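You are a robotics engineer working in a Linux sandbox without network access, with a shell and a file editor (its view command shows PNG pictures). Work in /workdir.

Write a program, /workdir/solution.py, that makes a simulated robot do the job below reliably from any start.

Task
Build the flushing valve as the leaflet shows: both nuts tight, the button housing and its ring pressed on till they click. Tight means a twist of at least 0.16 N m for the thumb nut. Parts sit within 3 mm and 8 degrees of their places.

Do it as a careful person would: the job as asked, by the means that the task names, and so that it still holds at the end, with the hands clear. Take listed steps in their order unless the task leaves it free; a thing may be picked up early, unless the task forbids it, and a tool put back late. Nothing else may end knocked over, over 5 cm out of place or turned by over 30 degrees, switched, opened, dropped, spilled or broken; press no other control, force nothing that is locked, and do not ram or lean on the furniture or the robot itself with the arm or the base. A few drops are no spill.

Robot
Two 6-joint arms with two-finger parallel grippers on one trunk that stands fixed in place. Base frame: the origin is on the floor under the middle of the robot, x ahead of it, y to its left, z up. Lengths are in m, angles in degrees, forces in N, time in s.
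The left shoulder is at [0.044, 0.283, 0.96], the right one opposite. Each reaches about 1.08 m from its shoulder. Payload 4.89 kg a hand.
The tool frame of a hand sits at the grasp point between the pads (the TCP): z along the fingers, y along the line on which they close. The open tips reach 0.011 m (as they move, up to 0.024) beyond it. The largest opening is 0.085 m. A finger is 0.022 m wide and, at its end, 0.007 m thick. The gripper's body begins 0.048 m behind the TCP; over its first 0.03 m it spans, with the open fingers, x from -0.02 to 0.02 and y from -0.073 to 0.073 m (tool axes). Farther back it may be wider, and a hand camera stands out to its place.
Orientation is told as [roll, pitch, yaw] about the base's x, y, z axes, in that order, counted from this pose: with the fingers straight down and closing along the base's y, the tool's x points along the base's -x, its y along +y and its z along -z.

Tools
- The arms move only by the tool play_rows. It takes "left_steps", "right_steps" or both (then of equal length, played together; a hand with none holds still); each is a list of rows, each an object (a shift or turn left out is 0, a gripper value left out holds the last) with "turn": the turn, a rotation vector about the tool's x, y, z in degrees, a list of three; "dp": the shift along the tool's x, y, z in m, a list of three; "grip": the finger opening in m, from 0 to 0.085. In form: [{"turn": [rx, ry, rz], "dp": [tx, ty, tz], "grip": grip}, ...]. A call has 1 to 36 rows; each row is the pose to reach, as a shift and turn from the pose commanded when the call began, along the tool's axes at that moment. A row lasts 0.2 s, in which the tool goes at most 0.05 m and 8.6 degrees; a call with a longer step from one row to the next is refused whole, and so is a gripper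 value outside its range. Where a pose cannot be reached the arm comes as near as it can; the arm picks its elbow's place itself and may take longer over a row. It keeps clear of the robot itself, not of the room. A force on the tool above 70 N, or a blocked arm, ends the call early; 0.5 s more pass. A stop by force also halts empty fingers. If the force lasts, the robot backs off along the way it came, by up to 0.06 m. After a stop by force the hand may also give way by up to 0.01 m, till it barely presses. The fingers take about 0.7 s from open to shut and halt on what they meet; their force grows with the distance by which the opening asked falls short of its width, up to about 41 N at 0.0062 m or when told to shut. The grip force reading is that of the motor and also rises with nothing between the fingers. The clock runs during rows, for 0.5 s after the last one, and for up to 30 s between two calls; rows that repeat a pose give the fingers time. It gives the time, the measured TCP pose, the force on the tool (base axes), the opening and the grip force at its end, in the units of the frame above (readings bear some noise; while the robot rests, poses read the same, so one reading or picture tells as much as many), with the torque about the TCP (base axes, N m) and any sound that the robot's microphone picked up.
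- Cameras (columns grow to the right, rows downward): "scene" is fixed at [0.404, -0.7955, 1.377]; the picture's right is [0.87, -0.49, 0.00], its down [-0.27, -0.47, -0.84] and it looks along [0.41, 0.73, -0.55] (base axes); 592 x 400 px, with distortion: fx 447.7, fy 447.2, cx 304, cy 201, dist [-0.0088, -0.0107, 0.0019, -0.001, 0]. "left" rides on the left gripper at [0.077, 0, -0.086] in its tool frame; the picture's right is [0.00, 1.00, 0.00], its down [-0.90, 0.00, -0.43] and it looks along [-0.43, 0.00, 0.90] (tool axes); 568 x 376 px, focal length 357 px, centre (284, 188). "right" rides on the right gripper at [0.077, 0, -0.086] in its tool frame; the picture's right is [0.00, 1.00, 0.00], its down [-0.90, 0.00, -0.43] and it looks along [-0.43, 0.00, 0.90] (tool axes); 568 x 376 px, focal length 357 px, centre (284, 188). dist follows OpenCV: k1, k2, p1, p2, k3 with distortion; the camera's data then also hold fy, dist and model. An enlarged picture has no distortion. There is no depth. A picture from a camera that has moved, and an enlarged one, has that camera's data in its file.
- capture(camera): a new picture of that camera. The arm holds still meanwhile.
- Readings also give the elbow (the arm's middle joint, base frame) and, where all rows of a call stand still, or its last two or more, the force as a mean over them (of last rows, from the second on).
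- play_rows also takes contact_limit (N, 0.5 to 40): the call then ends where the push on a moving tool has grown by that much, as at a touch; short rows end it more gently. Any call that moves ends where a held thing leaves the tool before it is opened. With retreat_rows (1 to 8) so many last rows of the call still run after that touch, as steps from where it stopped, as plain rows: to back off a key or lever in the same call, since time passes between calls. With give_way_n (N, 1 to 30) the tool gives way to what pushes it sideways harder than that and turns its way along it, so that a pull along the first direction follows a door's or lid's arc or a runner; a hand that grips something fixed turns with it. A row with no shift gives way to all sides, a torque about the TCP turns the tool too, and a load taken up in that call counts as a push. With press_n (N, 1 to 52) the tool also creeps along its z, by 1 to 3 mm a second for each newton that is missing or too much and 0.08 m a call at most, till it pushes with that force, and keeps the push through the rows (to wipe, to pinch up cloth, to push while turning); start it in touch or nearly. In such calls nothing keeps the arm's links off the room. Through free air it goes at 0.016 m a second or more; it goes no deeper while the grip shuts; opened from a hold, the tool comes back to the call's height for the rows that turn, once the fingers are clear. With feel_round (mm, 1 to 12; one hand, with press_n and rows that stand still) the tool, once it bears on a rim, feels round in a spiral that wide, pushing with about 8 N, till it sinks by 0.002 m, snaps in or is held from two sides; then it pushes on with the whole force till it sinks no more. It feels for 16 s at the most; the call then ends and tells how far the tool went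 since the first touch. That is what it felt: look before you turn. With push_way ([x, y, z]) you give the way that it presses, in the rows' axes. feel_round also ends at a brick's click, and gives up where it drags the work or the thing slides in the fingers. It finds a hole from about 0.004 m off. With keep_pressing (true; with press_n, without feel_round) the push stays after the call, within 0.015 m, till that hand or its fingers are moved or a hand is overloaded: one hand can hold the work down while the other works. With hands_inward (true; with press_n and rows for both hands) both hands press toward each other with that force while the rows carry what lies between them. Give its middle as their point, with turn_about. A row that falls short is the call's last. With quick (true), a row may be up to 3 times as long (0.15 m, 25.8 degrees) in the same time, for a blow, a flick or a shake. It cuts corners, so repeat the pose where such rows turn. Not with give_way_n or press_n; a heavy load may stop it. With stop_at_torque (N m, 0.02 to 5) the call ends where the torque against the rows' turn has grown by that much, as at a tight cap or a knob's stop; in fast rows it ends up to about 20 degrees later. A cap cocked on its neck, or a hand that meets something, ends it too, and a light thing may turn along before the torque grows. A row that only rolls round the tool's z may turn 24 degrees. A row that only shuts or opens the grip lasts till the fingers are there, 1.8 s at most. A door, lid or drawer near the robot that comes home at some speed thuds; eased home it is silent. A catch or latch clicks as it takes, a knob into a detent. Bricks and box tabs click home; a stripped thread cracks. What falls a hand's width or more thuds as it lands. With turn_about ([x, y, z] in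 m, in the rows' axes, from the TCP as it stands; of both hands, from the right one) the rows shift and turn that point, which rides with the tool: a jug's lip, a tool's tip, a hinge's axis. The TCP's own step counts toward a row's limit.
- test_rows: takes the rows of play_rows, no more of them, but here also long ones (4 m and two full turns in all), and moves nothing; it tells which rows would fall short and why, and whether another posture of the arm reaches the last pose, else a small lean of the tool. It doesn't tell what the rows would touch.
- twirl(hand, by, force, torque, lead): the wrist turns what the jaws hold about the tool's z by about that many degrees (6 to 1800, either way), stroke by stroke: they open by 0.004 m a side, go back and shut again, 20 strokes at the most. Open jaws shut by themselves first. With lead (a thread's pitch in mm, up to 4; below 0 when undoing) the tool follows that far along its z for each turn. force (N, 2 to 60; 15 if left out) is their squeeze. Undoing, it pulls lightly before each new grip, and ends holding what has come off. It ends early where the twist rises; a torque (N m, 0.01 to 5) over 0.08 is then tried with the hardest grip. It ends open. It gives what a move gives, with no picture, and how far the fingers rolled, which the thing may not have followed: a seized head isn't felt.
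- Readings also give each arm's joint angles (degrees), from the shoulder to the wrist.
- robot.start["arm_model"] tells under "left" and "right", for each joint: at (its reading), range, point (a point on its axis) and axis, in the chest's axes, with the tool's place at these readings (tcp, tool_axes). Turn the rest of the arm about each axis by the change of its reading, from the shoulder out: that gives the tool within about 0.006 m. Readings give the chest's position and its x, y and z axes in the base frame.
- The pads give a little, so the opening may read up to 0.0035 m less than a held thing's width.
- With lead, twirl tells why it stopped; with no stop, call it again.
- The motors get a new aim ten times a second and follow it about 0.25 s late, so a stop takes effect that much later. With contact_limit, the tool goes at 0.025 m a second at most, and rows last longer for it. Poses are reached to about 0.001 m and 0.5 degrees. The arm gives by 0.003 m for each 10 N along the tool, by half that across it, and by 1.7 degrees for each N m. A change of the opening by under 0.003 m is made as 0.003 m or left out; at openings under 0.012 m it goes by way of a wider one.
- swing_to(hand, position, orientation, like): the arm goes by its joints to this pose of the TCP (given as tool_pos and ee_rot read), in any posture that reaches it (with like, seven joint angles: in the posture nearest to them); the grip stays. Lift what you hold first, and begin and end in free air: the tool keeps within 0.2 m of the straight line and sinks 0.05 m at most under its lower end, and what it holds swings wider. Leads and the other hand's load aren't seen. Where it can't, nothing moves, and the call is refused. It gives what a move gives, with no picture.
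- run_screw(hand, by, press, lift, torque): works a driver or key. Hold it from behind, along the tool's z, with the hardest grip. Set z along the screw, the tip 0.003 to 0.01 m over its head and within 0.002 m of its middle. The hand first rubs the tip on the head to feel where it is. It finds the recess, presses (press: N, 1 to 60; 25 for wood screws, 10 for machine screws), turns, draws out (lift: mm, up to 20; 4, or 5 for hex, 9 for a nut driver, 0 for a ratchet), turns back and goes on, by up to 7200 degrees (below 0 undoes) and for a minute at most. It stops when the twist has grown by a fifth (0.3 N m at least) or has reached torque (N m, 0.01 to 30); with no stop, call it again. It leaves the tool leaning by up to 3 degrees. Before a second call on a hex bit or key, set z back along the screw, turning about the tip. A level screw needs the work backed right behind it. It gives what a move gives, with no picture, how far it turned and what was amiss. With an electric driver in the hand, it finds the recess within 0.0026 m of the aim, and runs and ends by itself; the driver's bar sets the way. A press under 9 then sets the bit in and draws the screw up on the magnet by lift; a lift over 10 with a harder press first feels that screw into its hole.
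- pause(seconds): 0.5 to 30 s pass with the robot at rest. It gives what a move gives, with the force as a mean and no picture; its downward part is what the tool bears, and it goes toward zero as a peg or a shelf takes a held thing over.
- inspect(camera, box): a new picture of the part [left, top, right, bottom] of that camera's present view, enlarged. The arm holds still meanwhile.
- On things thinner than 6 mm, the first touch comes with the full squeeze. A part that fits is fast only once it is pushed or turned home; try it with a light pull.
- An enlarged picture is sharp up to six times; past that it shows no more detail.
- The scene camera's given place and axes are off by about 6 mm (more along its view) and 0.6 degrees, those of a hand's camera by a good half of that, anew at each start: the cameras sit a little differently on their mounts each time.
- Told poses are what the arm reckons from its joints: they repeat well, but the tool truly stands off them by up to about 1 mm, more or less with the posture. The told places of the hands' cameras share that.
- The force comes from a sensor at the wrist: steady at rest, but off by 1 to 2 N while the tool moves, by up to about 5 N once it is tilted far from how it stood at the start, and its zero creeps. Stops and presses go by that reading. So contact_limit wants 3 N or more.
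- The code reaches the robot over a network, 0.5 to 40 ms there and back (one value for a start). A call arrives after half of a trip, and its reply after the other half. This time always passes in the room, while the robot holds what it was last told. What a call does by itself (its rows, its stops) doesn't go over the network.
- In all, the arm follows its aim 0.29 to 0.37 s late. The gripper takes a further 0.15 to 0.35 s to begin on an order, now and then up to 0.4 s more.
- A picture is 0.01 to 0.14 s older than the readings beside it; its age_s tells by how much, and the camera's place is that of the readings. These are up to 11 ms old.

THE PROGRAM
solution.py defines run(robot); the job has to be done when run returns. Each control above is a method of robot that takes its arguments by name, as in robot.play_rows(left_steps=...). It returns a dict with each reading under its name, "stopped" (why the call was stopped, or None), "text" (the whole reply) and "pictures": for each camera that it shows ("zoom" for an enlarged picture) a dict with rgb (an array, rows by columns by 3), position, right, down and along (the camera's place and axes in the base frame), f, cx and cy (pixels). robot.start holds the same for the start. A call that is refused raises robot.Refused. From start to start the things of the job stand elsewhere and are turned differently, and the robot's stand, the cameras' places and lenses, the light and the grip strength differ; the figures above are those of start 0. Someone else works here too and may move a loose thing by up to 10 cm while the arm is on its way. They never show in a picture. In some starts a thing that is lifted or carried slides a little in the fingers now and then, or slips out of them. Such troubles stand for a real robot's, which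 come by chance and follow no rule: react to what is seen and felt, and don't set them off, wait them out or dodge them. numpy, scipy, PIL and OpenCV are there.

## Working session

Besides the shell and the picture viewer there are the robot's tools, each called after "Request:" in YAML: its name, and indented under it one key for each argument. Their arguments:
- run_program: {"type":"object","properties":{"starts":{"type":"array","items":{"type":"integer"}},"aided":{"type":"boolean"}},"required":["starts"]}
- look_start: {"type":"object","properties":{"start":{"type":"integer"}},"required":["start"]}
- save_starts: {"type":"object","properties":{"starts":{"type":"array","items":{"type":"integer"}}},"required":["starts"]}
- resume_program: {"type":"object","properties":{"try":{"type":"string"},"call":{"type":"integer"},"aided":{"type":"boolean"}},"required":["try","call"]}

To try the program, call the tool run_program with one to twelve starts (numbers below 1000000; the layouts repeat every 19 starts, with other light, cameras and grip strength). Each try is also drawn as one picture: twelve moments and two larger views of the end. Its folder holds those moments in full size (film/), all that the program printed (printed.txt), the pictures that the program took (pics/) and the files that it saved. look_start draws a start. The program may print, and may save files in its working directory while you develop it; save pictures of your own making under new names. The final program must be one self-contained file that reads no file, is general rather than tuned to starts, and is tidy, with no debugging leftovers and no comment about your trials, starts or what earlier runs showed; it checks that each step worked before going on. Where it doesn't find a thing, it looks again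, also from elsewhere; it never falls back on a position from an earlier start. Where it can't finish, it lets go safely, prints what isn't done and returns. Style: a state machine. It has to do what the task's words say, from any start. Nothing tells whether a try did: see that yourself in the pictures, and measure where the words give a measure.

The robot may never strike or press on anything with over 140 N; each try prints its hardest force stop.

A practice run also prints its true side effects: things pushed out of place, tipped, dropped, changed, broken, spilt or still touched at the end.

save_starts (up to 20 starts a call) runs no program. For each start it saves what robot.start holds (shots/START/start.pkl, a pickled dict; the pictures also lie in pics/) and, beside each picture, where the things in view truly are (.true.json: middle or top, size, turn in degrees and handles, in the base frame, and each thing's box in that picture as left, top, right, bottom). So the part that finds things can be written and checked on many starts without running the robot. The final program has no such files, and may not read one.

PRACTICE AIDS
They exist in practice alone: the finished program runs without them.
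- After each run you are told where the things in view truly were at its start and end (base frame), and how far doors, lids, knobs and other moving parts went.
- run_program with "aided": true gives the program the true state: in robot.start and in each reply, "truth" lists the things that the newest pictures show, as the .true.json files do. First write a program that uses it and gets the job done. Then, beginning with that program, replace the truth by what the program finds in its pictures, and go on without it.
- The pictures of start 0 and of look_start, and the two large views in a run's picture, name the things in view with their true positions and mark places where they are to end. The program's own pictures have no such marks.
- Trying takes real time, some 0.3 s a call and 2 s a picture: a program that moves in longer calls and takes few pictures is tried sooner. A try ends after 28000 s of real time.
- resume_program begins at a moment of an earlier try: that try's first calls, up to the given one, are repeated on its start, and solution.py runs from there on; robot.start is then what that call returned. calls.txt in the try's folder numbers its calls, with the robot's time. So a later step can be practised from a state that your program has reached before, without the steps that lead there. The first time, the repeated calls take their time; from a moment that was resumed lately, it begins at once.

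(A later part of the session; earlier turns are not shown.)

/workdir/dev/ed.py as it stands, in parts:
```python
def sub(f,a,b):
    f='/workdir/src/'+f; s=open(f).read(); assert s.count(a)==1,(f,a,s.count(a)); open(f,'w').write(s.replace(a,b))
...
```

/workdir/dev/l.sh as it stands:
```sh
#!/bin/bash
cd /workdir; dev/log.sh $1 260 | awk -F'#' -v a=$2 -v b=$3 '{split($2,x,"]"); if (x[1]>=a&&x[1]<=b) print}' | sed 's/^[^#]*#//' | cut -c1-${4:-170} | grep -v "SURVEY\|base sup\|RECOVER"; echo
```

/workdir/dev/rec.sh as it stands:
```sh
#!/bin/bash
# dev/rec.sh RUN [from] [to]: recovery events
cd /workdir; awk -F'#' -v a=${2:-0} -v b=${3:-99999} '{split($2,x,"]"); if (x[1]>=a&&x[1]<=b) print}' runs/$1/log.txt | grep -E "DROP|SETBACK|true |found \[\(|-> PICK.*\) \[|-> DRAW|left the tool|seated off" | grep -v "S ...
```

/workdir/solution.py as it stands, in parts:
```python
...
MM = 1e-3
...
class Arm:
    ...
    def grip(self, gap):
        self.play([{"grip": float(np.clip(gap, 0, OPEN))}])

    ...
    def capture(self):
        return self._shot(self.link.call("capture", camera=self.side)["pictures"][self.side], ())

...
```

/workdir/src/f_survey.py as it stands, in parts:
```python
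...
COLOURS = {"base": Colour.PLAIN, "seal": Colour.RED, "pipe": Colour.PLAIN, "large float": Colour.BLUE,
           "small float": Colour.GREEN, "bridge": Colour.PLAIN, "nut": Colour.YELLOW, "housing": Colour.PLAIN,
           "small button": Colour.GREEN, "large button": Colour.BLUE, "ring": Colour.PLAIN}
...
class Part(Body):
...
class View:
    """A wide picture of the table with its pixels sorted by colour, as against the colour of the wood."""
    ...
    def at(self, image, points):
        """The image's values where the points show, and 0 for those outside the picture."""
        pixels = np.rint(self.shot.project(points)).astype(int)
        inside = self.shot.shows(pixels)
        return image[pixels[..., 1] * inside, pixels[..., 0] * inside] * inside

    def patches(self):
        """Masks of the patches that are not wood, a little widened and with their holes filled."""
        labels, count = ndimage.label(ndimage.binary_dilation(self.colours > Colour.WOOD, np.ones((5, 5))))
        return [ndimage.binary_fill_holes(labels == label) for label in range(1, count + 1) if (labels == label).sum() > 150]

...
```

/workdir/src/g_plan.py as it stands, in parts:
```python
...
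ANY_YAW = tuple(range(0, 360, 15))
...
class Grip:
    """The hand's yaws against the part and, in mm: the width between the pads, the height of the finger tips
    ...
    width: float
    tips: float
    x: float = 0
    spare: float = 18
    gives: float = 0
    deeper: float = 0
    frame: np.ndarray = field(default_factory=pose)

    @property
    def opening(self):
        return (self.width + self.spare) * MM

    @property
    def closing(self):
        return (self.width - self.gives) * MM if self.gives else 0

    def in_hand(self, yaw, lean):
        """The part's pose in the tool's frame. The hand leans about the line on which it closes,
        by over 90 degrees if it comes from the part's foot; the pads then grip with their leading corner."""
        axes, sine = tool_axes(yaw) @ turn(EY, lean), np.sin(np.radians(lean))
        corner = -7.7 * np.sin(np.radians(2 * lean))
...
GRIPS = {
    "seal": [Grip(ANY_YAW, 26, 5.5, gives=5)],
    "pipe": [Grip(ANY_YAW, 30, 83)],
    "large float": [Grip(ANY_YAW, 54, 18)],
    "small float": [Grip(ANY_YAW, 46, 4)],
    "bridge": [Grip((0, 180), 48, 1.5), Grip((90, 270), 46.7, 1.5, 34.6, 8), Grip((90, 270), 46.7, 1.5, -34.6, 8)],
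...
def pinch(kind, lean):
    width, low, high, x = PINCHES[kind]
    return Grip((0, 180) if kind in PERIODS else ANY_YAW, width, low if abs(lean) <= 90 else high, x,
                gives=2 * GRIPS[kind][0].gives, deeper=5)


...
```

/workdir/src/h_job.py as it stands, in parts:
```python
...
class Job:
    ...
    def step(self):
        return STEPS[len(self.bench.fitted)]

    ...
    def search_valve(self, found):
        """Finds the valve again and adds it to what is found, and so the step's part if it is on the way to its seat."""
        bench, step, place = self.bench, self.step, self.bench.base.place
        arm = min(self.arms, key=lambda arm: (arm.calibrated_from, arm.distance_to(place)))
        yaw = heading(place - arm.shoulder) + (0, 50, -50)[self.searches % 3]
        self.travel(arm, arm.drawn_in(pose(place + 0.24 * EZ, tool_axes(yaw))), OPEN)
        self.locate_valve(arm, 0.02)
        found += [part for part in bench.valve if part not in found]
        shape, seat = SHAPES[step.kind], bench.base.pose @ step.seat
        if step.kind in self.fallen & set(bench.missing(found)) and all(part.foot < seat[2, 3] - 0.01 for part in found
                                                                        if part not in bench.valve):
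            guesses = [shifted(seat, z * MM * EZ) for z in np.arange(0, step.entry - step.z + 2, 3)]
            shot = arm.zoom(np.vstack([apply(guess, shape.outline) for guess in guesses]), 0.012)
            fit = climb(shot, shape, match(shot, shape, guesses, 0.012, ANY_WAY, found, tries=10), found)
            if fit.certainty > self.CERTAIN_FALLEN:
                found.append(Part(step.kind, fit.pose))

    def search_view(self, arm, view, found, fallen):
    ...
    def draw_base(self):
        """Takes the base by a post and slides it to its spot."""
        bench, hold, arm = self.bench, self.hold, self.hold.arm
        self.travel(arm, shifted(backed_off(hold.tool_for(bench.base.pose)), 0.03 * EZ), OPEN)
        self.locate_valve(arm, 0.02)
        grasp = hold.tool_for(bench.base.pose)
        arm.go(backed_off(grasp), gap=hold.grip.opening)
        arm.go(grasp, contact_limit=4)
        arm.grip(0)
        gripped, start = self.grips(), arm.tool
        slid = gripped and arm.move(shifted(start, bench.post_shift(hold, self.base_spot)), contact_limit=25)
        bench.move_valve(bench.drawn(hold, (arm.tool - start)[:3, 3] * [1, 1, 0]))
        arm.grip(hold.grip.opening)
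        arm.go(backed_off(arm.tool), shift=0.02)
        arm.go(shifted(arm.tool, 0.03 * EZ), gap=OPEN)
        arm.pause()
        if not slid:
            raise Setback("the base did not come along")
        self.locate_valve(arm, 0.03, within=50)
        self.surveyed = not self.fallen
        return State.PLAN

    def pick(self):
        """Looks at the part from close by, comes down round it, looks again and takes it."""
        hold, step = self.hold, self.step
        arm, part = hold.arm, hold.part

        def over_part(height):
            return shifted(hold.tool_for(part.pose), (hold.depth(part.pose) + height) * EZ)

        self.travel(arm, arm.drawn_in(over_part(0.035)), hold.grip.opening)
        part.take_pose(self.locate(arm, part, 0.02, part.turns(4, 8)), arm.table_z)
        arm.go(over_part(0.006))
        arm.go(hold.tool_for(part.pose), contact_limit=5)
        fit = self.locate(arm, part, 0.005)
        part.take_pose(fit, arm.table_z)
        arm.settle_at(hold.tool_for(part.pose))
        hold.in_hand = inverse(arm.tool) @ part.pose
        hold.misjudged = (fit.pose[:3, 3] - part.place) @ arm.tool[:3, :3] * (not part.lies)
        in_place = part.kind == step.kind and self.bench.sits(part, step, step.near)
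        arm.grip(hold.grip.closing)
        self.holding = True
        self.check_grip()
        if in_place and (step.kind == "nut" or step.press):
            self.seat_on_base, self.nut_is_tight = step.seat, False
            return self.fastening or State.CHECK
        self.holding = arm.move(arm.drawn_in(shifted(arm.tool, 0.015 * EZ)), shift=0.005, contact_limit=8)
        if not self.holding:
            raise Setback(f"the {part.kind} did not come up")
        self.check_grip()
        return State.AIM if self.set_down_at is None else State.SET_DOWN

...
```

View /tmp/m.png

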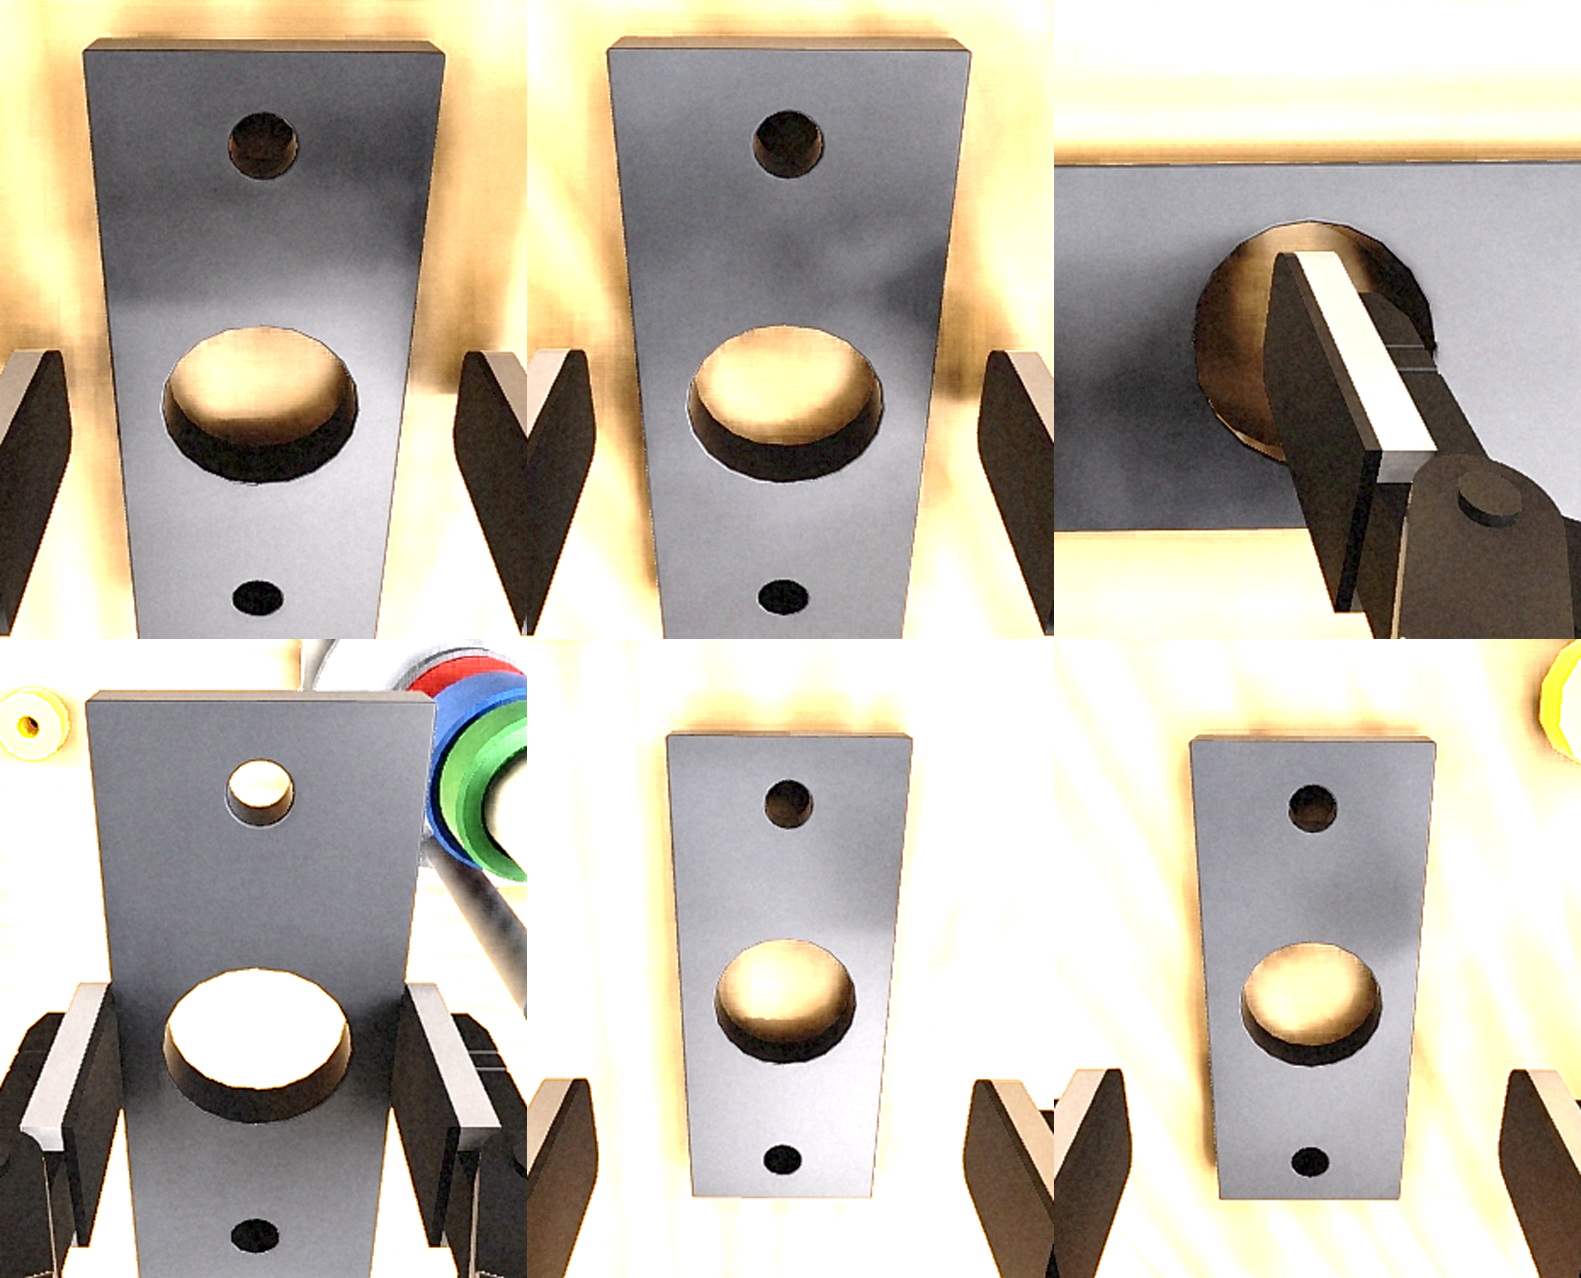

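```bash
cd /workdir
grep -h -A14 "PICK seal" runs/025_*/log.txt runs/024_*/log.txt | grep "grip .* of 26" | sed -E 's/^\[[^]]*\] +//' | awk 'NR%2' | tr '\n' ';'; echo; grep -h -A14 "PICK seal" runs/027_*/log.txt | grep "grip .* of 26" | sed -E 's/^\[[^]]*\] +//' | tr '\n' ';'; echo; grep -n "gives" runs/025_start10/solution.py; dev/rec.sh 027_start15 | head -12; dev/rec.sh 027_start18 | head; dev/rec.sh 027_start3 | head -20
```

```text
grip 16.8 of 26 force 44.8;grip 18.5 of 26 force 44.4;grip 22.8 of 26 force 44.8;grip 22.3 of 26 force 44.8;grip 17.6 of 26 force 48.1;grip 18.0 of 26 force 47.7;grip 23.8 of 26 force 37.9;grip 23.8 of 26 force 37.8;grip 20.8 of 26 force 45.1;grip 20.5 of 26 force 44.4;grip 22.7 of 26 force 44.4;grip 22.7 of 26 force 45.2;grip 20.9 of 26 force 60.9;grip 20.3 of 26 force 60.9;grip 21.3 of 26 force 48.2;grip 21.6 of 26 force 47.9;grip 25.2 of 26 force 48.2;grip 21.6 of 26 force 48.4;grip 20.7 of 26 force 47.7;grip 20.4 of 26 force 47.6;grip 23.6 of 26 force 40.9;grip 24.0 of 26 force 41.1;grip 24.0 of 26 force 40.6;grip 24.8 of 26 force 41.4;grip 19.2 of 26 force 46.2;grip 22.4 of 26 force 45.8;grip 21.3 of 26 force 45.5;
grip 23.2 of 26 force 11.3;grip 23.5 of 26 force 11.4;grip 23.5 of 26 force 11.8;grip 24.4 of 26 force 17.1;grip 24.1 of 26 force 17.0;grip 24.1 of 26 force 17.0;grip 24.1 of 26 force 16.5;grip 21.6 of 26 force 1.6;grip 23.6 of 26 force 12.8;grip 23.6 of 26 force 12.9;grip 23.6 of 26 force 13.4;grip 24.4 of 26 force 17.1;grip 24.4 of 26 force 17.6;grip 24.0 of 26 force 17.8;grip 24.8 of 26 force 19.5;grip 21.6 of 26 force 2.5;grip 21.6 of 26 force 2.3;grip 21.6 of 26 force 2.0;grip 21.3 of 26 force 1.2;grip 23.6 of 26 force 18.1;grip 23.6 of 26 force 17.4;grip 23.2 of 26 force 6.9;grip 23.2 of 26 force 7.2;grip 23.2 of 26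 force 7.2;grip 21.2 of 26 force 1.7;grip 21.1 of 26 force 1.9;
937:    by how much a soft part gives in the grip, and how much farther the hand reaches along its fingers."""
943:    gives: float = 0
962:    "seal": [Grip(ANY_YAW, 26, 5.5, gives=8)],
984:                gives=GRIPS[kind][0].gives, deeper=5)
1104:        """Puts the valve where the base was found, the same way round as before; gives its parts."""
1418:        return -5.5 - self.hold.grip.gives < self.hold.arm.gap / MM - self.hold.grip.width < 1.5
1503:        if hold.grip.gives:
1744:            arm.move(*way, at(step.entry - 4 if grip.gives else step.z + (step.drop or -2)), shift=0.003, contact_limit=5)
1746:        if grip.gives and self.over_seat() < (step.entry - step.z - 1.5) * MM:
82 -> DRAW_BASE base left 60 None
128 P bridge left 60 0.81 0.32
183 P housing right 0  0.81 -0.025
202 P pipe left 30 0.93 0.5 
240 ! the seal is not in the fingers
250 true seal 908 98 747.
288 found seal 821 135 790 180
288 P seal left 170 0.735 0.38 
295 ! the left arm was stopped: stopped in row 1 left hand: the force on the tool changed by as much as was as
342 found seal 824 143 790 179
342 P seal left 116 0.739 0.375
350 ! the left arm was stopped: stopped in row 1 left hand: the force on the tool changed by as much as was as
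77 P small float right 0  0.735 -0.01 
96 -> DRAW_BASE base right 60 None
144 P large float left 0 0.72 0.14
211 DROP seal 6/19 from -114 153 188.
261 found seal  826 -132 791 180
261 P seal right 170  0.72 -0.34
265 ! the seal is not where it was
316 found seal  823 -123 791 173
316 P seal right 174  0.735 -0.355
326 ! the seal is not in the fingers
78 P seal right 0  0.885 -0.235
96 -> DRAW_BASE base right 60 None
144 P pipe left 30 0.9 0.2
163 P housing right 15  0.885 -0.115
170 ! the housing is not where it was
182 true housing 1004 -20 758.
223 found housing 1003 -19 742 0
223 P housing right 30  0.885 -0.115
242 P small button right 15  0.937 -0.45 
264 P bridge right 30  0.765 -0.25 
295 ! the seal is not in the fingers
307 true seal  885 -235 747.
307 true housing  886 -115 758.
347 found seal 750 -26 790 180 housing  886 -115 742 0
347 P seal left 116 0.768 0.191
355 ! the left arm was stopped: stopped in row 1 left hand: the force on the tool changed by as much as was as
405 found seal 747 -37 790 180 housing  886 -115 742 0
405 P seal right 170  0.735 -0.415
411 ! the right arm was stopped: stopped in row 1 right hand: the force on the tool changed by as much as was 
464 found seal 751 -40 790 180 housing  887 -114 742 0
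```

```bash
cd /workdir && PYTHONPATH=dev python3 - <<'E'
from ed import *
sub('src/g_plan.py','''    @property
    def closing(self):
        return (self.width - self.gives) * MM if self.gives else 0

''','')
sub('src/g_plan.py','Grip(ANY_YAW, 26, 5.5, gives=5)','Grip(ANY_YAW, 26, 5.5, gives=8)')
sub('src/g_plan.py','gives=2 * GRIPS[kind][0].gives','gives=GRIPS[kind][0].gives')
sub('src/h_job.py','arm.grip(hold.grip.closing)','arm.grip(0)')
sub('src/h_job.py','''            if fit.certainty > self.CERTAIN_FALLEN:
                found.append(Part(step.kind, fit.pose))
''','''            part = Part(step.kind, fit.pose)
            if fit.certainty > self.CERTAIN_FALLEN and View(arm.capture(), ()).shows_colour_of(part):
                found.append(part)
''')
sub('src/f_survey.py','''    def patches(self):''','''    def shows_colour_of(self, part):
        return (self.at(self.colours, part.surface) == COLOURS[part.kind]).mean() > 0.25

    def patches(self):''')
E
grep -n "closing" src/*.py dev/*.py | head; sed -n '/def insert/,/def tighten/p' runs/025_start10/solution.py | tail -16; dev/l.sh 027_start12 189 250 150 | grep -A12 "INSERT seal"
```

```text
src/g_plan.py:27:    def closing(self):
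src/h_job.py:372:        arm.grip(hold.grip.closing)
            arm.move(*way, at(step.entry - 4 if grip.gives else step.z + (step.drop or -2)), shift=0.003, contact_limit=5)
        self.check_grip()
        if grip.gives and self.over_seat() < (step.entry - step.z - 1.5) * MM:
            # Squeezed, a soft part binds on its guide; it slides down once the grip is eased.
            arm.grip((grip.width - 2) * MM)
            arm.move(at(step.z), shift=0.004, contact_limit=5)
            return State.CHECK
        if self.over_seat() < step.near * MM:
            return self.fastening or State.CHECK
        self.jams += 1
        if self.jams == 3:
            raise Setback(f"the {step.kind} does not go in")
        print(f"insert: the {step.kind} caught on its way in")
        return State.AIM

    def tighten(self):
226] INSERT seal left
232] grip 24.8 of 26 force 19.5
232] over seat 47.40 F [ 0.6 0.5 -0.3]
235] CHECK seal left
241] fit124 seal sup 0.99 c 0.97 d [ 0.1 0.2 -0.3] r [-0. 0. 0.] at [709.8 22.1 770.8]
241] seated off [-0.1 0.24 0. ]
241] -> PICK ('pipe', 'right', 0) None 0.1s
241] PICK pipe right
246] fit125 pipe sup 0.92 c 0.86 d [ 0.4 -4.7 0.6] r [-0.2 0.2 -0. ] at [840.1 -23.1 740.6]
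249] fit126 pipe sup 0.93 c 0.86 d [0.5 0.2 0.3] r [-0.2 0.2 -0. ] at [840.5 -22.9 740.9]
Traceback (most recent call last):
  File "<stdin>", line 2, in <module>
  File "/workdir/dev/ed.py", line 2, in sub
    f='/workdir/src/'+f; s=open(f).read(); assert s.count(a)==1,(f,a,s.count(a)); open(f,'w').write(s.replace(a,b))
                           ~~~~^^^
FileNotFoundError: [Errno 2] No such file or directory: '/workdir/src/src/g_plan.py'
```

```bash
cd /workdir && PYTHONPATH=dev python3 - <<'E'
from ed import *
sub('g_plan.py','''    @property
    def closing(self):
        return (self.width - self.gives) * MM if self.gives else 0

''','')
sub('g_plan.py','Grip(ANY_YAW, 26, 5.5, gives=5)','Grip(ANY_YAW, 26, 5.5, gives=8)')
sub('g_plan.py','gives=2 * GRIPS[kind][0].gives','gives=GRIPS[kind][0].gives')
sub('h_job.py','arm.grip(hold.grip.closing)','arm.grip(0)')
sub('h_job.py','''            if fit.certainty > self.CERTAIN_FALLEN:
                found.append(Part(step.kind, fit.pose))
''','''            part = Part(step.kind, fit.pose)
            if fit.certainty > self.CERTAIN_FALLEN and View(arm.capture(), ()).shows_colour_of(part):
                found.append(part)
''')
sub('f_survey.py','''    def patches(self):''','''    def shows_colour_of(self, part):
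        return (self.at(self.colours, part.surface) == COLOURS[part.kind]).mean() > 0.25

    def patches(self):''')
E
cat src/a_base.py src/d_hand.py | sed -n 1,200p; dev/build.sh dev/truth.py dev/hooks.py
```

```text
"""Builds the flushing valve of the leaflet with two arms.

A state machine surveys the table, calibrates the hand cameras, draws the base
within reach and then fits the parts one by one. Every part is found and
measured by matching a model of its edges to the hand cameras' pictures: on
the table, in the fingers, and again in its place on the valve.
"""
import time
from collections import Counter
from contextlib import suppress
from dataclasses import dataclass, field
from enum import Enum, IntEnum, auto
from itertools import chain, islice, product, takewhile

import cv2
import numpy as np
from scipy import ndimage
from scipy.optimize import least_squares
from scipy.spatial.transform import Rotation

MM = 1e-3
TABLE_Z = 0.74
EX, EY, EZ = np.eye(3)


# ---------------------------------------------------------------- poses (4 x 4 matrices)

def pose(position=(0, 0, 0), axes=None):
    matrix = np.eye(4)
    matrix[:3, 3] = position
    if axes is not None:
        matrix[:3, :3] = axes
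    return matrix


def turn(axis, degrees):
    return Rotation.from_rotvec(np.asarray(axis, float) * degrees, degrees=True).as_matrix()


def turn_vector(axes):
    return Rotation.from_matrix(axes).as_rotvec(degrees=True)


def inverse(matrix):
    return pose(-matrix[:3, :3].T @ matrix[:3, 3], matrix[:3, :3].T)


def apply(matrix, points):
    return points @ matrix[:3, :3].T + matrix[:3, 3]


def shifted(matrix, offset):
    return pose(matrix[:3, 3] + offset, matrix[:3, :3])


def turned_about(matrix, point, axes):
    return pose(point + axes @ (matrix[:3, 3] - point), axes @ matrix[:3, :3])


def level(matrix, height=None):
    """The upright pose with the same place and yaw, or that place at another height."""
    x, y, z = matrix[:3, 3]
    return pose((x, y, z if height is None else height), turn(EZ, heading(matrix[:3, 0])))


def norm(vectors):
    return np.linalg.norm(vectors, axis=-1)


def unit(vectors):
    return vectors / np.maximum(norm(vectors), 1e-12)[..., None]


def heading(vector):
    return np.degrees(np.arctan2(vector[1], vector[0]))


def direction(degrees):
    return np.array([np.cos(np.radians(degrees)), np.sin(np.radians(degrees)), 0])


def angle_between(a, b):
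    return np.degrees(np.arctan2(norm(np.cross(a, b)), a @ b))


def tilt(matrix):
    return angle_between(matrix[:3, 2], EZ)


def wrapped(degrees, period=360):
    return (degrees + period / 2) % period - period / 2


def swing(a, b):
    """The smallest turn that takes direction a to direction b."""
    return turn(unit(np.cross(a, b)), angle_between(a, b))


# ---------------------------------------------------------------- the hand and the room it needs

DOWN = np.diag([-1.0, 1.0, -1.0])
OPEN = 0.085
CAMERA_MOUNT = pose((0.077, 0, -0.086), turn(EY, -25.5) @ turn(EZ, 90))


def finger_tip(gap):
    """How far the finger tips reach beyond the TCP; they swing forward as they close."""
    return np.sqrt(0.0575 ** 2 - (gap / 2 - 0.0054) ** 2) - 0.0329


def tool_axes(yaw, lean=(0, 0, 0)):
    """The fingers down, turned by yaw, and then leant by the given turn (degrees, about a level axis)."""
    return turn(lean, 1) @ turn(EZ, yaw) @ DOWN


def yaw_and_lean(axes):
    lean = swing(-EZ, axes[:, 2])
    return heading(lean.T @ axes @ -EX), turn_vector(lean)


def finger_boxes(gap):
    """Both fingers as boxes in the tool's frame: (low, high) for x, y and z."""
    half, tip = gap / 2, finger_tip(gap)
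    boxes = np.array([[(-0.011, 0.011), (half, half + 0.0075), (tip - 0.038, tip)],
                      [(-0.0075, 0.0075), (half + 0.007, half + 0.0145), (tip - 0.040, tip - 0.002)],
                      [(-0.018, 0.018), (half - 0.002, half + 0.031), (tip - 0.075, tip - 0.038)]])
    mirrored = boxes.copy()
    mirrored[:, 1] = -boxes[:, 1, ::-1]
    return np.vstack([boxes, mirrored])


PALM_BOXES = np.array([[(-0.020, 0.020), (-0.068, 0.068), (-0.112, -0.048)],
                       [(-0.038, 0.038), (-0.038, 0.038), (-0.200, -0.112)],
                       [(0.060, 0.100), (-0.020, 0.020), (-0.125, -0.080)],
                       [(0.038, 0.075), (-0.010, 0.010), (-0.145, -0.110)],
                       [(-0.058, -0.030), (-0.018, 0.018), (-0.140, -0.098)]])


def finger_shape(gap):
    shape = Shape()
    for box in finger_boxes(gap):
        shape.box(*(box + [-0.0007, 0.0007]) / MM)
    return shape


def box_corners(boxes):
    return boxes[:, [0, 1, 2], list(product((0, 1), repeat=3))].reshape(-1, 3)


def lowest_finger(tool, gap):
    return apply(tool, box_corners(finger_boxes(gap)))[:, 2].min()


def box_distance(points, boxes):
    """The least distance from the points to the boxes; below zero inside."""
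    if not len(points):
        return np.inf
    outside = np.abs(points[:, None] - boxes.mean(2)) - (boxes[:, :, 1] - boxes[:, :, 0]) / 2
    return (norm(np.maximum(outside, 0)) + np.minimum(outside.max(2), 0)).min()


def segment_distance(points, a, b):
    share = np.clip((points - a) @ (b - a) / ((b - a) @ (b - a)), 0, 1)
    return norm(points - a - share[:, None] * (b - a)).min(initial=np.inf)


def surface_points(shape, spacing=0.005):
    """Points all over the outside of a shape."""
    points = []
    for solid in shape.solids:
        rim = solid.outline[:len(solid.outline) // 2]
        rim = np.vstack([np.linspace(a, b, 1 + int(norm(b - a) / spacing), endpoint=False)
                         for a, b in zip(rim, np.roll(rim, -1, 0))])
        middle, height = rim.mean(0), solid.high - solid.low
        points += [rim + z * EZ for z in np.linspace(0, height, 2 + int(height / spacing))]
        points += [middle + (rim - middle) * share + height * EZ for share in (0.33, 0.67)]
    points = np.vstack(points)
    return points[np.unique(np.rint(points / (0.7 * spacing)), axis=0, return_index=True)[1]]


SURFACES = {kind: surface_points(shape) for kind, shape in SHAPES.items()}
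```

Request:
run_program:
  starts: [35,37,22,23,24,25,26,27]

```text
start 35: the program ran to its end; ended at 1080 s after 565 calls; force stops 0; side effects: none; picture: runs/033_start35/film.png
truly, at the start (base frame, m): flushing valve base middle [0.907, -0.134, 0.819], turned 169.0 degrees; valve seal middle [0.851, -0.003, 0.747], turned -148.0 degrees; overflow pipe middle [0.869, 0.122, 0.796], turned 153.0 degrees; large float middle [0.7, 0.074, 0.757], turned 59.0 degrees; small float middle [0.757, -0.14, 0.75], turned 40.0 degrees; valve bridge middle [0.983, -0.432, 0.745], turned -1.0 degrees; large button middle [0.71, -0.345, 0.752], turned -123.0 degrees; small button middle [0.794, 0.065, 0.752], turned 77.0 degrees; thumb nut middle [0.729, -0.065, 0.748], turned -159.0 degrees; thumb nut middle [0.673, -0.152, 0.748], turned 79.0 degrees; button housing middle [0.858, -0.317, 0.758], turned 163.0 degrees; button ring middle [0.803, -0.51, 0.747], turned 26.0 degrees
truly, at the end (base frame, m): flushing valve base middle [0.843, -0.179, 0.819], turned 180.0 degrees; valve seal middle [0.844, -0.179, 0.777], turned -113.0 degrees; overflow pipe middle [0.844, -0.179, 0.84], turned 122.0 degrees; large float middle [0.843, -0.179, 0.813], turned 23.0 degrees; small float middle [0.844, -0.179, 0.84], turned 10.0 degrees; valve bridge middle [0.844, -0.179, 0.88], turned 0.0 degrees; large button middle [0.836, -0.178, 0.923], turned 1.0 degrees; small button middle [0.856, -0.178, 0.923], turned 0.0 degrees; thumb nut middle [0.888, -0.179, 0.893], turned 133.0 degrees; thumb nut middle [0.798, -0.179, 0.893], turned -167.0 degrees; button housing middle [0.844, -0.179, 0.903], turned 177.0 degrees; button ring middle [0.844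, -0.179, 0.919], turned 25.0 degrees

start 37: the program ran to its end; ended at 1424 s after 847 calls; force stops 0; side effects: none; picture: runs/033_start37/film.png
truly, at the start (base frame, m): flushing valve base middle [0.914, -0.045, 0.819], turned 9.0 degrees; valve seal middle [0.684, 0.057, 0.747], turned 136.0 degrees; overflow pipe middle [0.766, 0.078, 0.796], turned 91.0 degrees; large float middle [0.906, 0.13, 0.757], turned -67.0 degrees; small float middle [0.771, -0.002, 0.75], turned -55.0 degrees; valve bridge middle [0.916, -0.337, 0.745], turned 89.0 degrees; large button middle [0.814, -0.328, 0.752], turned 128.0 degrees; small button middle [0.709, -0.112, 0.752], turned 42.0 degrees; thumb nut middle [0.877, -0.434, 0.748], turned -170.0 degrees; thumb nut middle [0.821, -0.242, 0.748], turned 166.0 degrees; button housing middle [0.69, -0.259, 0.758], turned 69.0 degrees; button ring middle [0.675, -0.438, 0.747], turned -41.0 degrees
truly, at the end (base frame, m): flushing valve base middle [0.833, -0.128, 0.819], turned 30.0 degrees; valve seal middle [0.833, -0.128, 0.777], turned 91.0 degrees; overflow pipe middle [0.833, -0.129, 0.84], turned 119.0 degrees; large float middle [0.833, -0.129, 0.813], turned -79.0 degrees; small float middle [0.833, -0.129, 0.84], turned -55.0 degrees; valve bridge middle [0.833, -0.128, 0.88], turned -150.0 degrees; large button middle [0.825, -0.133, 0.923], turned 29.0 degrees; small button middle [0.844, -0.122, 0.923], turned 30.0 degrees; thumb nut middle [0.794, -0.151, 0.893], turned 173.0 degrees; thumb nut middle [0.872, -0.106, 0.893], turned 75.0 degrees; button housing middle [0.833, -0.128, 0.903], turned 84.0 degrees; button ring middle [0.833, -0.128, 0.919], turned -41.0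 degrees
aim: the right arm was stopped: stopped in row 5 (right hand): the held thing left the tool; the commanded pose is now the measured one
aim: the right arm was stopped: stopped in row 6 (right hand): the held thing left the tool; the commanded pose is now the measured one
insert: the large button caught on its way in
insert: the large button caught on its way in
insert: the large button does not go in

start 22: the program ran to its end; ended at 1147 s after 602 calls; force stops 0; side effects: none; picture: runs/033_start22/film.png
truly, at the start (base frame, m): flushing valve base middle [0.822, -0.119, 0.819], turned 113.0 degrees; valve seal middle [0.858, 0.015, 0.747], turned -92.0 degrees; overflow pipe middle [0.95, 0.048, 0.796], turned 100.0 degrees; large float middle [0.855, 0.132, 0.757], turned -138.0 degrees; small float middle [0.692, 0.138, 0.75], turned 162.0 degrees; valve bridge middle [0.972, -0.211, 0.745], turned 81.0 degrees; large button middle [0.685, -0.161, 0.752], turned 10.0 degrees; small button middle [0.977, -0.4, 0.752], turned -128.0 degrees; thumb nut middle [0.787, -0.362, 0.748], turned 140.0 degrees; thumb nut middle [0.653, -0.392, 0.748], turned 6.0 degrees; button housing middle [0.966, -0.088, 0.758], turned -113.0 degrees; button ring middle [0.878, -0.391, 0.747], turned -113.0 degrees
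truly, at the end (base frame, m): flushing valve base middle [0.822, -0.119, 0.819], turned 111.0 degrees; valve seal middle [0.822, -0.119, 0.777], turned -68.0 degrees; overflow pipe middle [0.823, -0.118, 0.84], turned 75.0 degrees; large float middle [0.822, -0.118, 0.813], turned 170.0 degrees; small float middle [0.822, -0.119, 0.84], turned 109.0 degrees; valve bridge middle [0.823, -0.118, 0.88], turned -69.0 degrees; large button middle [0.82, -0.11, 0.923], turned -68.0 degrees; small button middle [0.827, -0.129, 0.923], turned -68.0 degrees; thumb nut middle [0.806, -0.077, 0.893], turned -168.0 degrees; thumb nut middle [0.839, -0.161, 0.893], turned 75.0 degrees; button housing middle [0.823, -0.118, 0.903], turned -152.0 degrees; button ring middle [0.823, -0.118, 0.919], turned -78.0 degrees

start 23: the program ran to its end; ended at 1146 s after 622 calls; force stops 0; side effects: none; picture: runs/033_start23/film.png
truly, at the start (base frame, m): flushing valve base middle [0.944, -0.124, 0.819], turned 152.0 degrees; valve seal middle [0.884, 0.117, 0.747], turned 175.0 degrees; overflow pipe middle [0.735, -0.193, 0.796], turned -109.0 degrees; large float middle [0.728, 0.181, 0.757], turned -172.0 degrees; small float middle [0.767, 0.049, 0.75], turned -45.0 degrees; valve bridge middle [0.912, -0.444, 0.745], turned 169.0 degrees; large button middle [0.905, -0.325, 0.752], turned -119.0 degrees; small button middle [0.96, -0.345, 0.752], turned -11.0 degrees; thumb nut middle [0.671, -0.09, 0.748], turned 152.0 degrees; thumb nut middle [0.742, -0.127, 0.748], turned -104.0 degrees; button housing middle [0.672, -0.372, 0.758], turned 119.0 degrees; button ring middle [0.819, -0.53, 0.747], turned 6.0 degrees
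truly, at the end (base frame, m): flushing valve base middle [0.755, -0.029, 0.819], turned 153.0 degrees; valve seal middle [0.755, -0.028, 0.777], turned 121.0 degrees; overflow pipe middle [0.755, -0.029, 0.84], turned -117.0 degrees; large float middle [0.756, -0.029, 0.813], turned 172.0 degrees; small float middle [0.755, -0.028, 0.84], turned -57.0 degrees; valve bridge middle [0.756, -0.028, 0.88], turned 153.0 degrees; large button middle [0.749, -0.025, 0.923], turned -26.0 degrees; small button middle [0.766, -0.034, 0.923], turned -27.0 degrees; thumb nut middle [0.715, -0.008, 0.893], turned 40.0 degrees; thumb nut middle [0.795, -0.049, 0.893], turned 142.0 degrees; button housing middle [0.756, -0.028, 0.903], turned 152.0 degrees; button ring middle [0.756, -0.028, 0.919], turned 114.0 degrees
pick: the small float is not where it was
insert: the large button caught on its way in

start 24: the program ran to its end; ended at 1011 s after 531 calls; force stops 0; side effects: none; picture: runs/033_start24/film.png
truly, at the start (base frame, m): flushing valve base middle [0.905, -0.267, 0.819], turned -99.0 degrees; valve seal middle [0.637, -0.034, 0.747], turned 122.0 degrees; overflow pipe middle [0.729, 0.113, 0.796], turned -155.0 degrees; large float middle [0.922, -0.053, 0.757], turned 0.0 degrees; small float middle [0.681, 0.193, 0.75], turned 172.0 degrees; valve bridge middle [0.755, -0.059, 0.745], turned 84.0 degrees; large button middle [0.711, -0.164, 0.752], turned 96.0 degrees; small button middle [0.669, -0.347, 0.752], turned -71.0 degrees; thumb nut middle [0.825, -0.034, 0.748], turned -144.0 degrees; thumb nut middle [0.737, -0.214, 0.748], turned 97.0 degrees; button housing middle [0.688, -0.469, 0.758], turned -178.0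 degrees; button ring middle [0.894, -0.413, 0.747], turned -66.0 degrees
truly, at the end (base frame, m): flushing valve base middle [0.843, -0.256, 0.819], turned -107.0 degrees; valve seal middle [0.843, -0.257, 0.777], turned 136.0 degrees; overflow pipe middle [0.843, -0.256, 0.84], turned -172.0 degrees; large float middle [0.842, -0.256, 0.813], turned 13.0 degrees; small float middle [0.842, -0.256, 0.84], turned 170.0 degrees; valve bridge middle [0.842, -0.257, 0.88], turned 73.0 degrees; large button middle [0.845, -0.249, 0.923], turned -108.0 degrees; small button middle [0.838, -0.269, 0.923], turned -107.0 degrees; thumb nut middle [0.83, -0.3, 0.893], turned -152.0 degrees; thumb nut middle [0.856, -0.213, 0.893], turned 101.0 degrees; button housing middle [0.842, -0.257, 0.903], turned -134.0 degrees; button ring middle [0.842, -0.257, 0.919], turned -38.0 degrees
pick: the nut is not where it was

start 25: the program ran to its end; ended at 1294 s after 706 calls; force stops 0; side effects: none; picture: runs/033_start25/film.png
truly, at the start (base frame, m): flushing valve base middle [0.83, -0.088, 0.819], turned 6.0 degrees; valve seal middle [0.697, 0.353, 0.747], turned -159.0 degrees; overflow pipe middle [0.689, -0.013, 0.796], turned -118.0 degrees; large float middle [0.754, 0.191, 0.757], turned -133.0 degrees; small float middle [0.72, 0.078, 0.75], turned -116.0 degrees; valve bridge middle [0.937, -0.335, 0.745], turned -38.0 degrees; large button middle [0.98, 0.041, 0.752], turned 136.0 degrees; small button middle [0.698, -0.114, 0.752], turned -83.0 degrees; thumb nut middle [0.841, 0.138, 0.748], turned -74.0 degrees; thumb nut middle [0.862, -0.228, 0.748], turned 119.0 degrees; button housing middle [0.766, -0.38, 0.758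], turned -113.0 degrees; button ring middle [0.699, -0.217, 0.747], turned 90.0 degrees
truly, at the end (base frame, m): flushing valve base middle [0.751, -0.024, 0.819], turned -18.0 degrees; valve seal middle [0.75, -0.024, 0.777], turned 134.0 degrees; overflow pipe middle [0.75, -0.024, 0.84], turned -136.0 degrees; large float middle [0.749, -0.024, 0.813], turned -150.0 degrees; small float middle [0.749, -0.024, 0.84], turned -134.0 degrees; valve bridge middle [0.75, -0.024, 0.88], turned -18.0 degrees; large button middle [0.742, -0.022, 0.923], turned -19.0 degrees; small button middle [0.762, -0.027, 0.923], turned -19.0 degrees; thumb nut middle [0.793, -0.038, 0.893], turned -128.0 degrees; thumb nut middle [0.708, -0.01, 0.893], turned 44.0 degrees; button housing middle [0.75, -0.024, 0.903], turned -70.0 degrees; button ring middle [0.75, -0.024, 0.919], turned 103.0 degrees
insert: the nut caught on its way in
check: the base is not where it was

start 26: the program ran to its end; ended at 1274 s after 708 calls; force stops 0; side effects: none; picture: runs/033_start26/film.png
truly, at the start (base frame, m): flushing valve base middle [0.902, -0.069, 0.819], turned -33.0 degrees; valve seal middle [0.706, 0.366, 0.747], turned -127.0 degrees; overflow pipe middle [0.925, 0.1, 0.796], turned -167.0 degrees; large float middle [0.74, 0.172, 0.757], turned -68.0 degrees; small float middle [0.74, 0.028, 0.75], turned 84.0 degrees; valve bridge middle [0.872, -0.234, 0.745], turned -83.0 degrees; large button middle [0.824, 0.191, 0.752], turned -134.0 degrees; small button middle [0.689, -0.183, 0.752], turned -127.0 degrees; thumb nut middle [0.791, 0.095, 0.748], turned -16.0 degrees; thumb nut middle [0.781, -0.111, 0.748], turned -70.0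 degrees; button housing middle [0.769, -0.173, 0.758], turned 80.0 degrees; button ring middle [0.748, -0.34, 0.747], turned 7.0 degrees
truly, at the end (base frame, m): flushing valve base middle [0.759, -0.021, 0.819], turned -28.0 degrees; valve seal middle [0.759, -0.022, 0.777], turned -113.0 degrees; overflow pipe middle [0.759, -0.022, 0.841], turned 179.0 degrees; large float middle [0.759, -0.021, 0.813], turned -79.0 degrees; small float middle [0.759, -0.021, 0.84], turned 57.0 degrees; valve bridge middle [0.758, -0.022, 0.88], turned -28.0 degrees; large button middle [0.751, -0.019, 0.923], turned -29.0 degrees; small button middle [0.769, -0.028, 0.923], turned -29.0 degrees; thumb nut middle [0.799, -0.043, 0.893], turned -88.0 degrees; thumb nut middle [0.719, 0.0, 0.893], turned 43.0 degrees; button housing middle [0.758, -0.022, 0.903], turned 78.0 degrees; button ring middle [0.758, -0.022, 0.919], turned -21.0 degrees
check: the base is not where it was

start 27: the program ran to its end; ended at 1429 s after 820 calls; force stops 0; side effects: none; picture: runs/033_start27/film.png
truly, at the start (base frame, m): flushing valve base middle [0.887, 0.035, 0.819], turned 98.0 degrees; valve seal middle [0.707, 0.129, 0.747], turned -40.0 degrees; overflow pipe middle [0.966, 0.299, 0.796], turned 64.0 degrees; large float middle [0.856, 0.163, 0.757], turned -125.0 degrees; small float middle [0.741, 0.471, 0.75], turned 96.0 degrees; valve bridge middle [0.959, -0.16, 0.745], turned 36.0 degrees; large button middle [0.841, -0.122, 0.752], turned -148.0 degrees; small button middle [0.736, -0.028, 0.752], turned 30.0 degrees; thumb nut middle [0.716, -0.081, 0.748], turned 173.0 degrees; thumb nut middle [0.743, -0.204, 0.748], turned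 102.0 degrees; button housing middle [0.834, -0.277, 0.758], turned 115.0 degrees; button ring middle [0.713, -0.324, 0.747], turned 104.0 degrees
truly, at the end (base frame, m): flushing valve base middle [0.742, -0.001, 0.819], turned 136.0 degrees; valve seal middle [0.742, -0.001, 0.777], turned -30.0 degrees; large float middle [0.741, 0.0, 0.813], turned -136.0 degrees; small float middle [0.741, 0.0, 0.84], turned 51.0 degrees; valve bridge middle [0.743, -0.001, 0.88], turned -44.0 degrees; large button middle [0.737, 0.005, 0.923], turned -44.0 degrees; small button middle [0.752, -0.009, 0.923], turned -44.0 degrees; thumb nut middle [0.775, -0.032, 0.893], turned -144.0 degrees; thumb nut middle [0.71, 0.03, 0.893], turned -177.0 degrees; button housing middle [0.743, -0.001, 0.903], turned 116.0 degrees; button ring middle [0.743, -0.001, 0.919], turned 135.0 degrees
pick: the seal is not where it was
insert: the large button caught on its way in
insert: the large button caught on its way in
insert: the large button does not go in
insert: the large button caught on its way in
```

```bash
cd /workdir; cp solution.py dev/good_033.py; dev/sum.sh 033 2>&1 | cut -c1-150
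```

```text
== 033_start22 [1139.4 #598] 
  #56 CALIBRATE large float left: fit36 base sup 0.61 c 0.58
  #484 PRESS housing right: play_rows {'press_n': 3} stopped= None []
  #492 PRESS housing right: play_rows {'press_n': 50} stopped= None ['heard=snap']
  #493 PRESS housing right: play_rows {'press_n': 3} stopped= None []
  #581 PRESS ring right: play_rows {'press_n': 3} stopped= None []
  #589 PRESS ring right: play_rows {'press_n': 50} stopped= None ['heard=snap']
  #590 PRESS ring right: LOST/THUD  z [0.822, -0.1165, 0.9483] gap 0.0445
== 033_start23 [1138.0 #618] 
  #83 PICK small float left: fit42 small float sup 0.09 c 0.07
  #83 PICK small float left: the small float is not where it was
  #304 AIM pipe right: in hand change [1. 0.97 3.51] [0.1 0.3 0. ]
  #312 INSERT pipe right: over seat 2.40 F [0. 0. 1.1]
  #502 PRESS housing right: play_rows {'press_n': 3} stopped= None []
  #558 INSERT large button right: over seat 7.43 F [ 0.5 -0.6 0.9]
  #575 CHECK large button right: seated off [0.57 1.32 0. ]
  #601 PRESS ring right: play_rows {'press_n': 3} stopped= None []
  #609 PRESS ring right: play_rows {'press_n': 50} stopped= None ['heard=snap']
  #610 PRESS ring right: LOST/THUD  z [0.755, -0.0283, 0.9485] gap 0.0447
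== 033_start24 [1003.1 #527] 
  #325 CHECK nut right: fit102 base sup 0.64 c 0.60
  #329 PICK nut right: fit104 nut sup 0.25 c 0.16
  #329 PICK nut right: the nut is not where it was
  #427 PRESS housing right: play_rows {'press_n': 3} stopped= None []
  #435 PRESS housing right: play_rows {'press_n': 50} stopped= None ['heard=snap']
  #436 PRESS housing right: play_rows {'press_n': 3} stopped= None []
  #469 CHECK small button right: seated off [ 1.07 -1.49 0. ]
  #521 PRESS ring right: play_rows {'press_n': 3} stopped= None []
== 033_start25 [1285.8 #702] 
  #295 CHECK large float left: seated off [-1.82 -0.03 0. ]
  #325 CHECK small float left: seated off [-2.11 -0.22 0. ]
  #450 INSERT nut right: over seat 11.38 F [-3.4 -1.3 -1.3]
  #473 CHECK nut right: fit123 base sup 0.48 c 0.45
  #473 CHECK nut right: the base is not where it was
  #589 PRESS housing right: play_rows {'press_n': 3} stopped= None []
  #595 PRESS housing right: play_rows {'press_n': 50} stopped= None ['heard=snap']
  #596 PRESS housing right: play_rows {'press_n': 3} stopped= None []
  #661 CHECK large button left: seated off [-2.12 0.4 0. ]
  #687 PRESS ring right: play_rows {'press_n': 3} stopped= None []
  #693 PRESS ring right: play_rows {'press_n': 50} stopped= None ['heard=snap']
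  #694 PRESS ring right: LOST/THUD  z [0.7504, -0.0238, 0.9478] gap 0.0455
== 033_start26 [1265.8 #704] 
  #203 PICK pipe left: fit67 pipe sup 0.57 c 0.54
  #436 CHECK nut left: fit119 base sup 0.37 c 0.20
  #436 CHECK nut left: the base is not where it was
  #584 PRESS housing right: play_rows {'press_n': 3} stopped= None []
  #592 PRESS housing right: play_rows {'press_n': 50} stopped= None ['heard=snap']
  #593 PRESS housing right: play_rows {'press_n': 3} stopped= None []
  #629 CHECK small button right: seated off [-0.35 -1.36 0. ]
  #687 PRESS ring right: play_rows {'press_n': 3} stopped= None []
  #695 PRESS ring right: play_rows {'press_n': 50} stopped= None ['heard=snap']
  #696 PRESS ring right: LOST/THUD  z [0.7574, -0.022, 0.9476] gap 0.0453
== 033_start27 [1421.3 #816] 
  #318 PICK seal left: fit94 seal sup 0.15 c 0.09
  #318 PICK seal left: the seal is not where it was
  #455 CHECK large float left: seated off [-1.35 -0.13 0. ]
  #611 PRESS housing right: play_rows {'press_n': 3} stopped= None []
  #646 CHECK small button right: seated off [0.32 1.76 0. ]
  #669 INSERT large button right: over seat 9.41 F [1.1 0.8 0.9]
  #680 INSERT large button right: over seat 9.81 F [ 0.1 0.7 -0.1]
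  #691 INSERT large button right: over seat 9.19 F [-0.5 0.3 0.2]
  #691 INSERT large button right: the large button does not go in
  #758 INSERT large button right: over seat 9.66 F [0.4 0.8 0.5]
  #799 PRESS ring right: play_rows {'press_n': 3} stopped= None []
  #807 PRESS ring right: play_rows {'press_n': 50} stopped= None ['heard=snap']
  #808 PRESS ring right: LOST/THUD  z [0.7433, -0.0009, 0.9477] gap 0.0472
== 033_start35 [1072.3 #561] 
  #52 CALIBRATE small float right: fit28 base sup 0.58 c 0.48
  #215 SET_DOWN bridge right: in hand change [-0.25 2.32 -0.07] [-0.4 -0.1 0.1]
  #458 PRESS housing right: play_rows {'press_n': 3} stopped= None []
  #544 PRESS ring right: play_rows {'press_n': 3} stopped= None []
  #552 PRESS ring right: play_rows {'press_n': 50} stopped= None ['heard=snap']
  #553 PRESS ring right: LOST/THUD  z [0.8436, -0.1783, 0.9502] gap 0.0456
== 033_start37 [1416.3 #843] 
  #242 AIM pipe right: LOST/THUD  z [0.7665, 0.0785, 0.9529] gap 0.0
  #242 AIM pipe right: the right arm was stopped: stopped in row 5 (right hand): the held thing left the tool
  #309 SET_DOWN pipe right: in hand change [-3.29 0.7 -5.27] [-0.4 -4.1 -0. ]
  #376 SET_DOWN pipe right: in hand change [-3.58 -0.24 4.61] [-0.7 -0.9 -0. ]
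  #394 AIM pipe right: LOST/THUD  z [0.8097, -0.392, 0.9478] gap 0.0
  #394 AIM pipe right: the right arm was stopped: stopped in row 6 (right hand): the held thing left the tool
  #651 PRESS housing right: play_rows {'press_n': 3} stopped= None []
  #659 PRESS housing right: play_rows {'press_n': 50} stopped= None ['heard=snap']
  #660 PRESS housing right: play_rows {'press_n': 3} stopped= None []
  #693 CHECK small button right: seated off [-0.75 2.11 0. ]
  #716 INSERT large button right: over seat 9.16 F [ 0.1 -0.4 1.2]
  #727 INSERT large button right: over seat 9.28 F [ 0.4 -0.4 0.7]
  #738 INSERT large button right: over seat 7.86 F [ 0.1 -0.3 -0.2]
  #738 INSERT large button right: the large button does not go in
  #837 PRESS ring right: play_rows {'press_n': 3} stopped= None []
```

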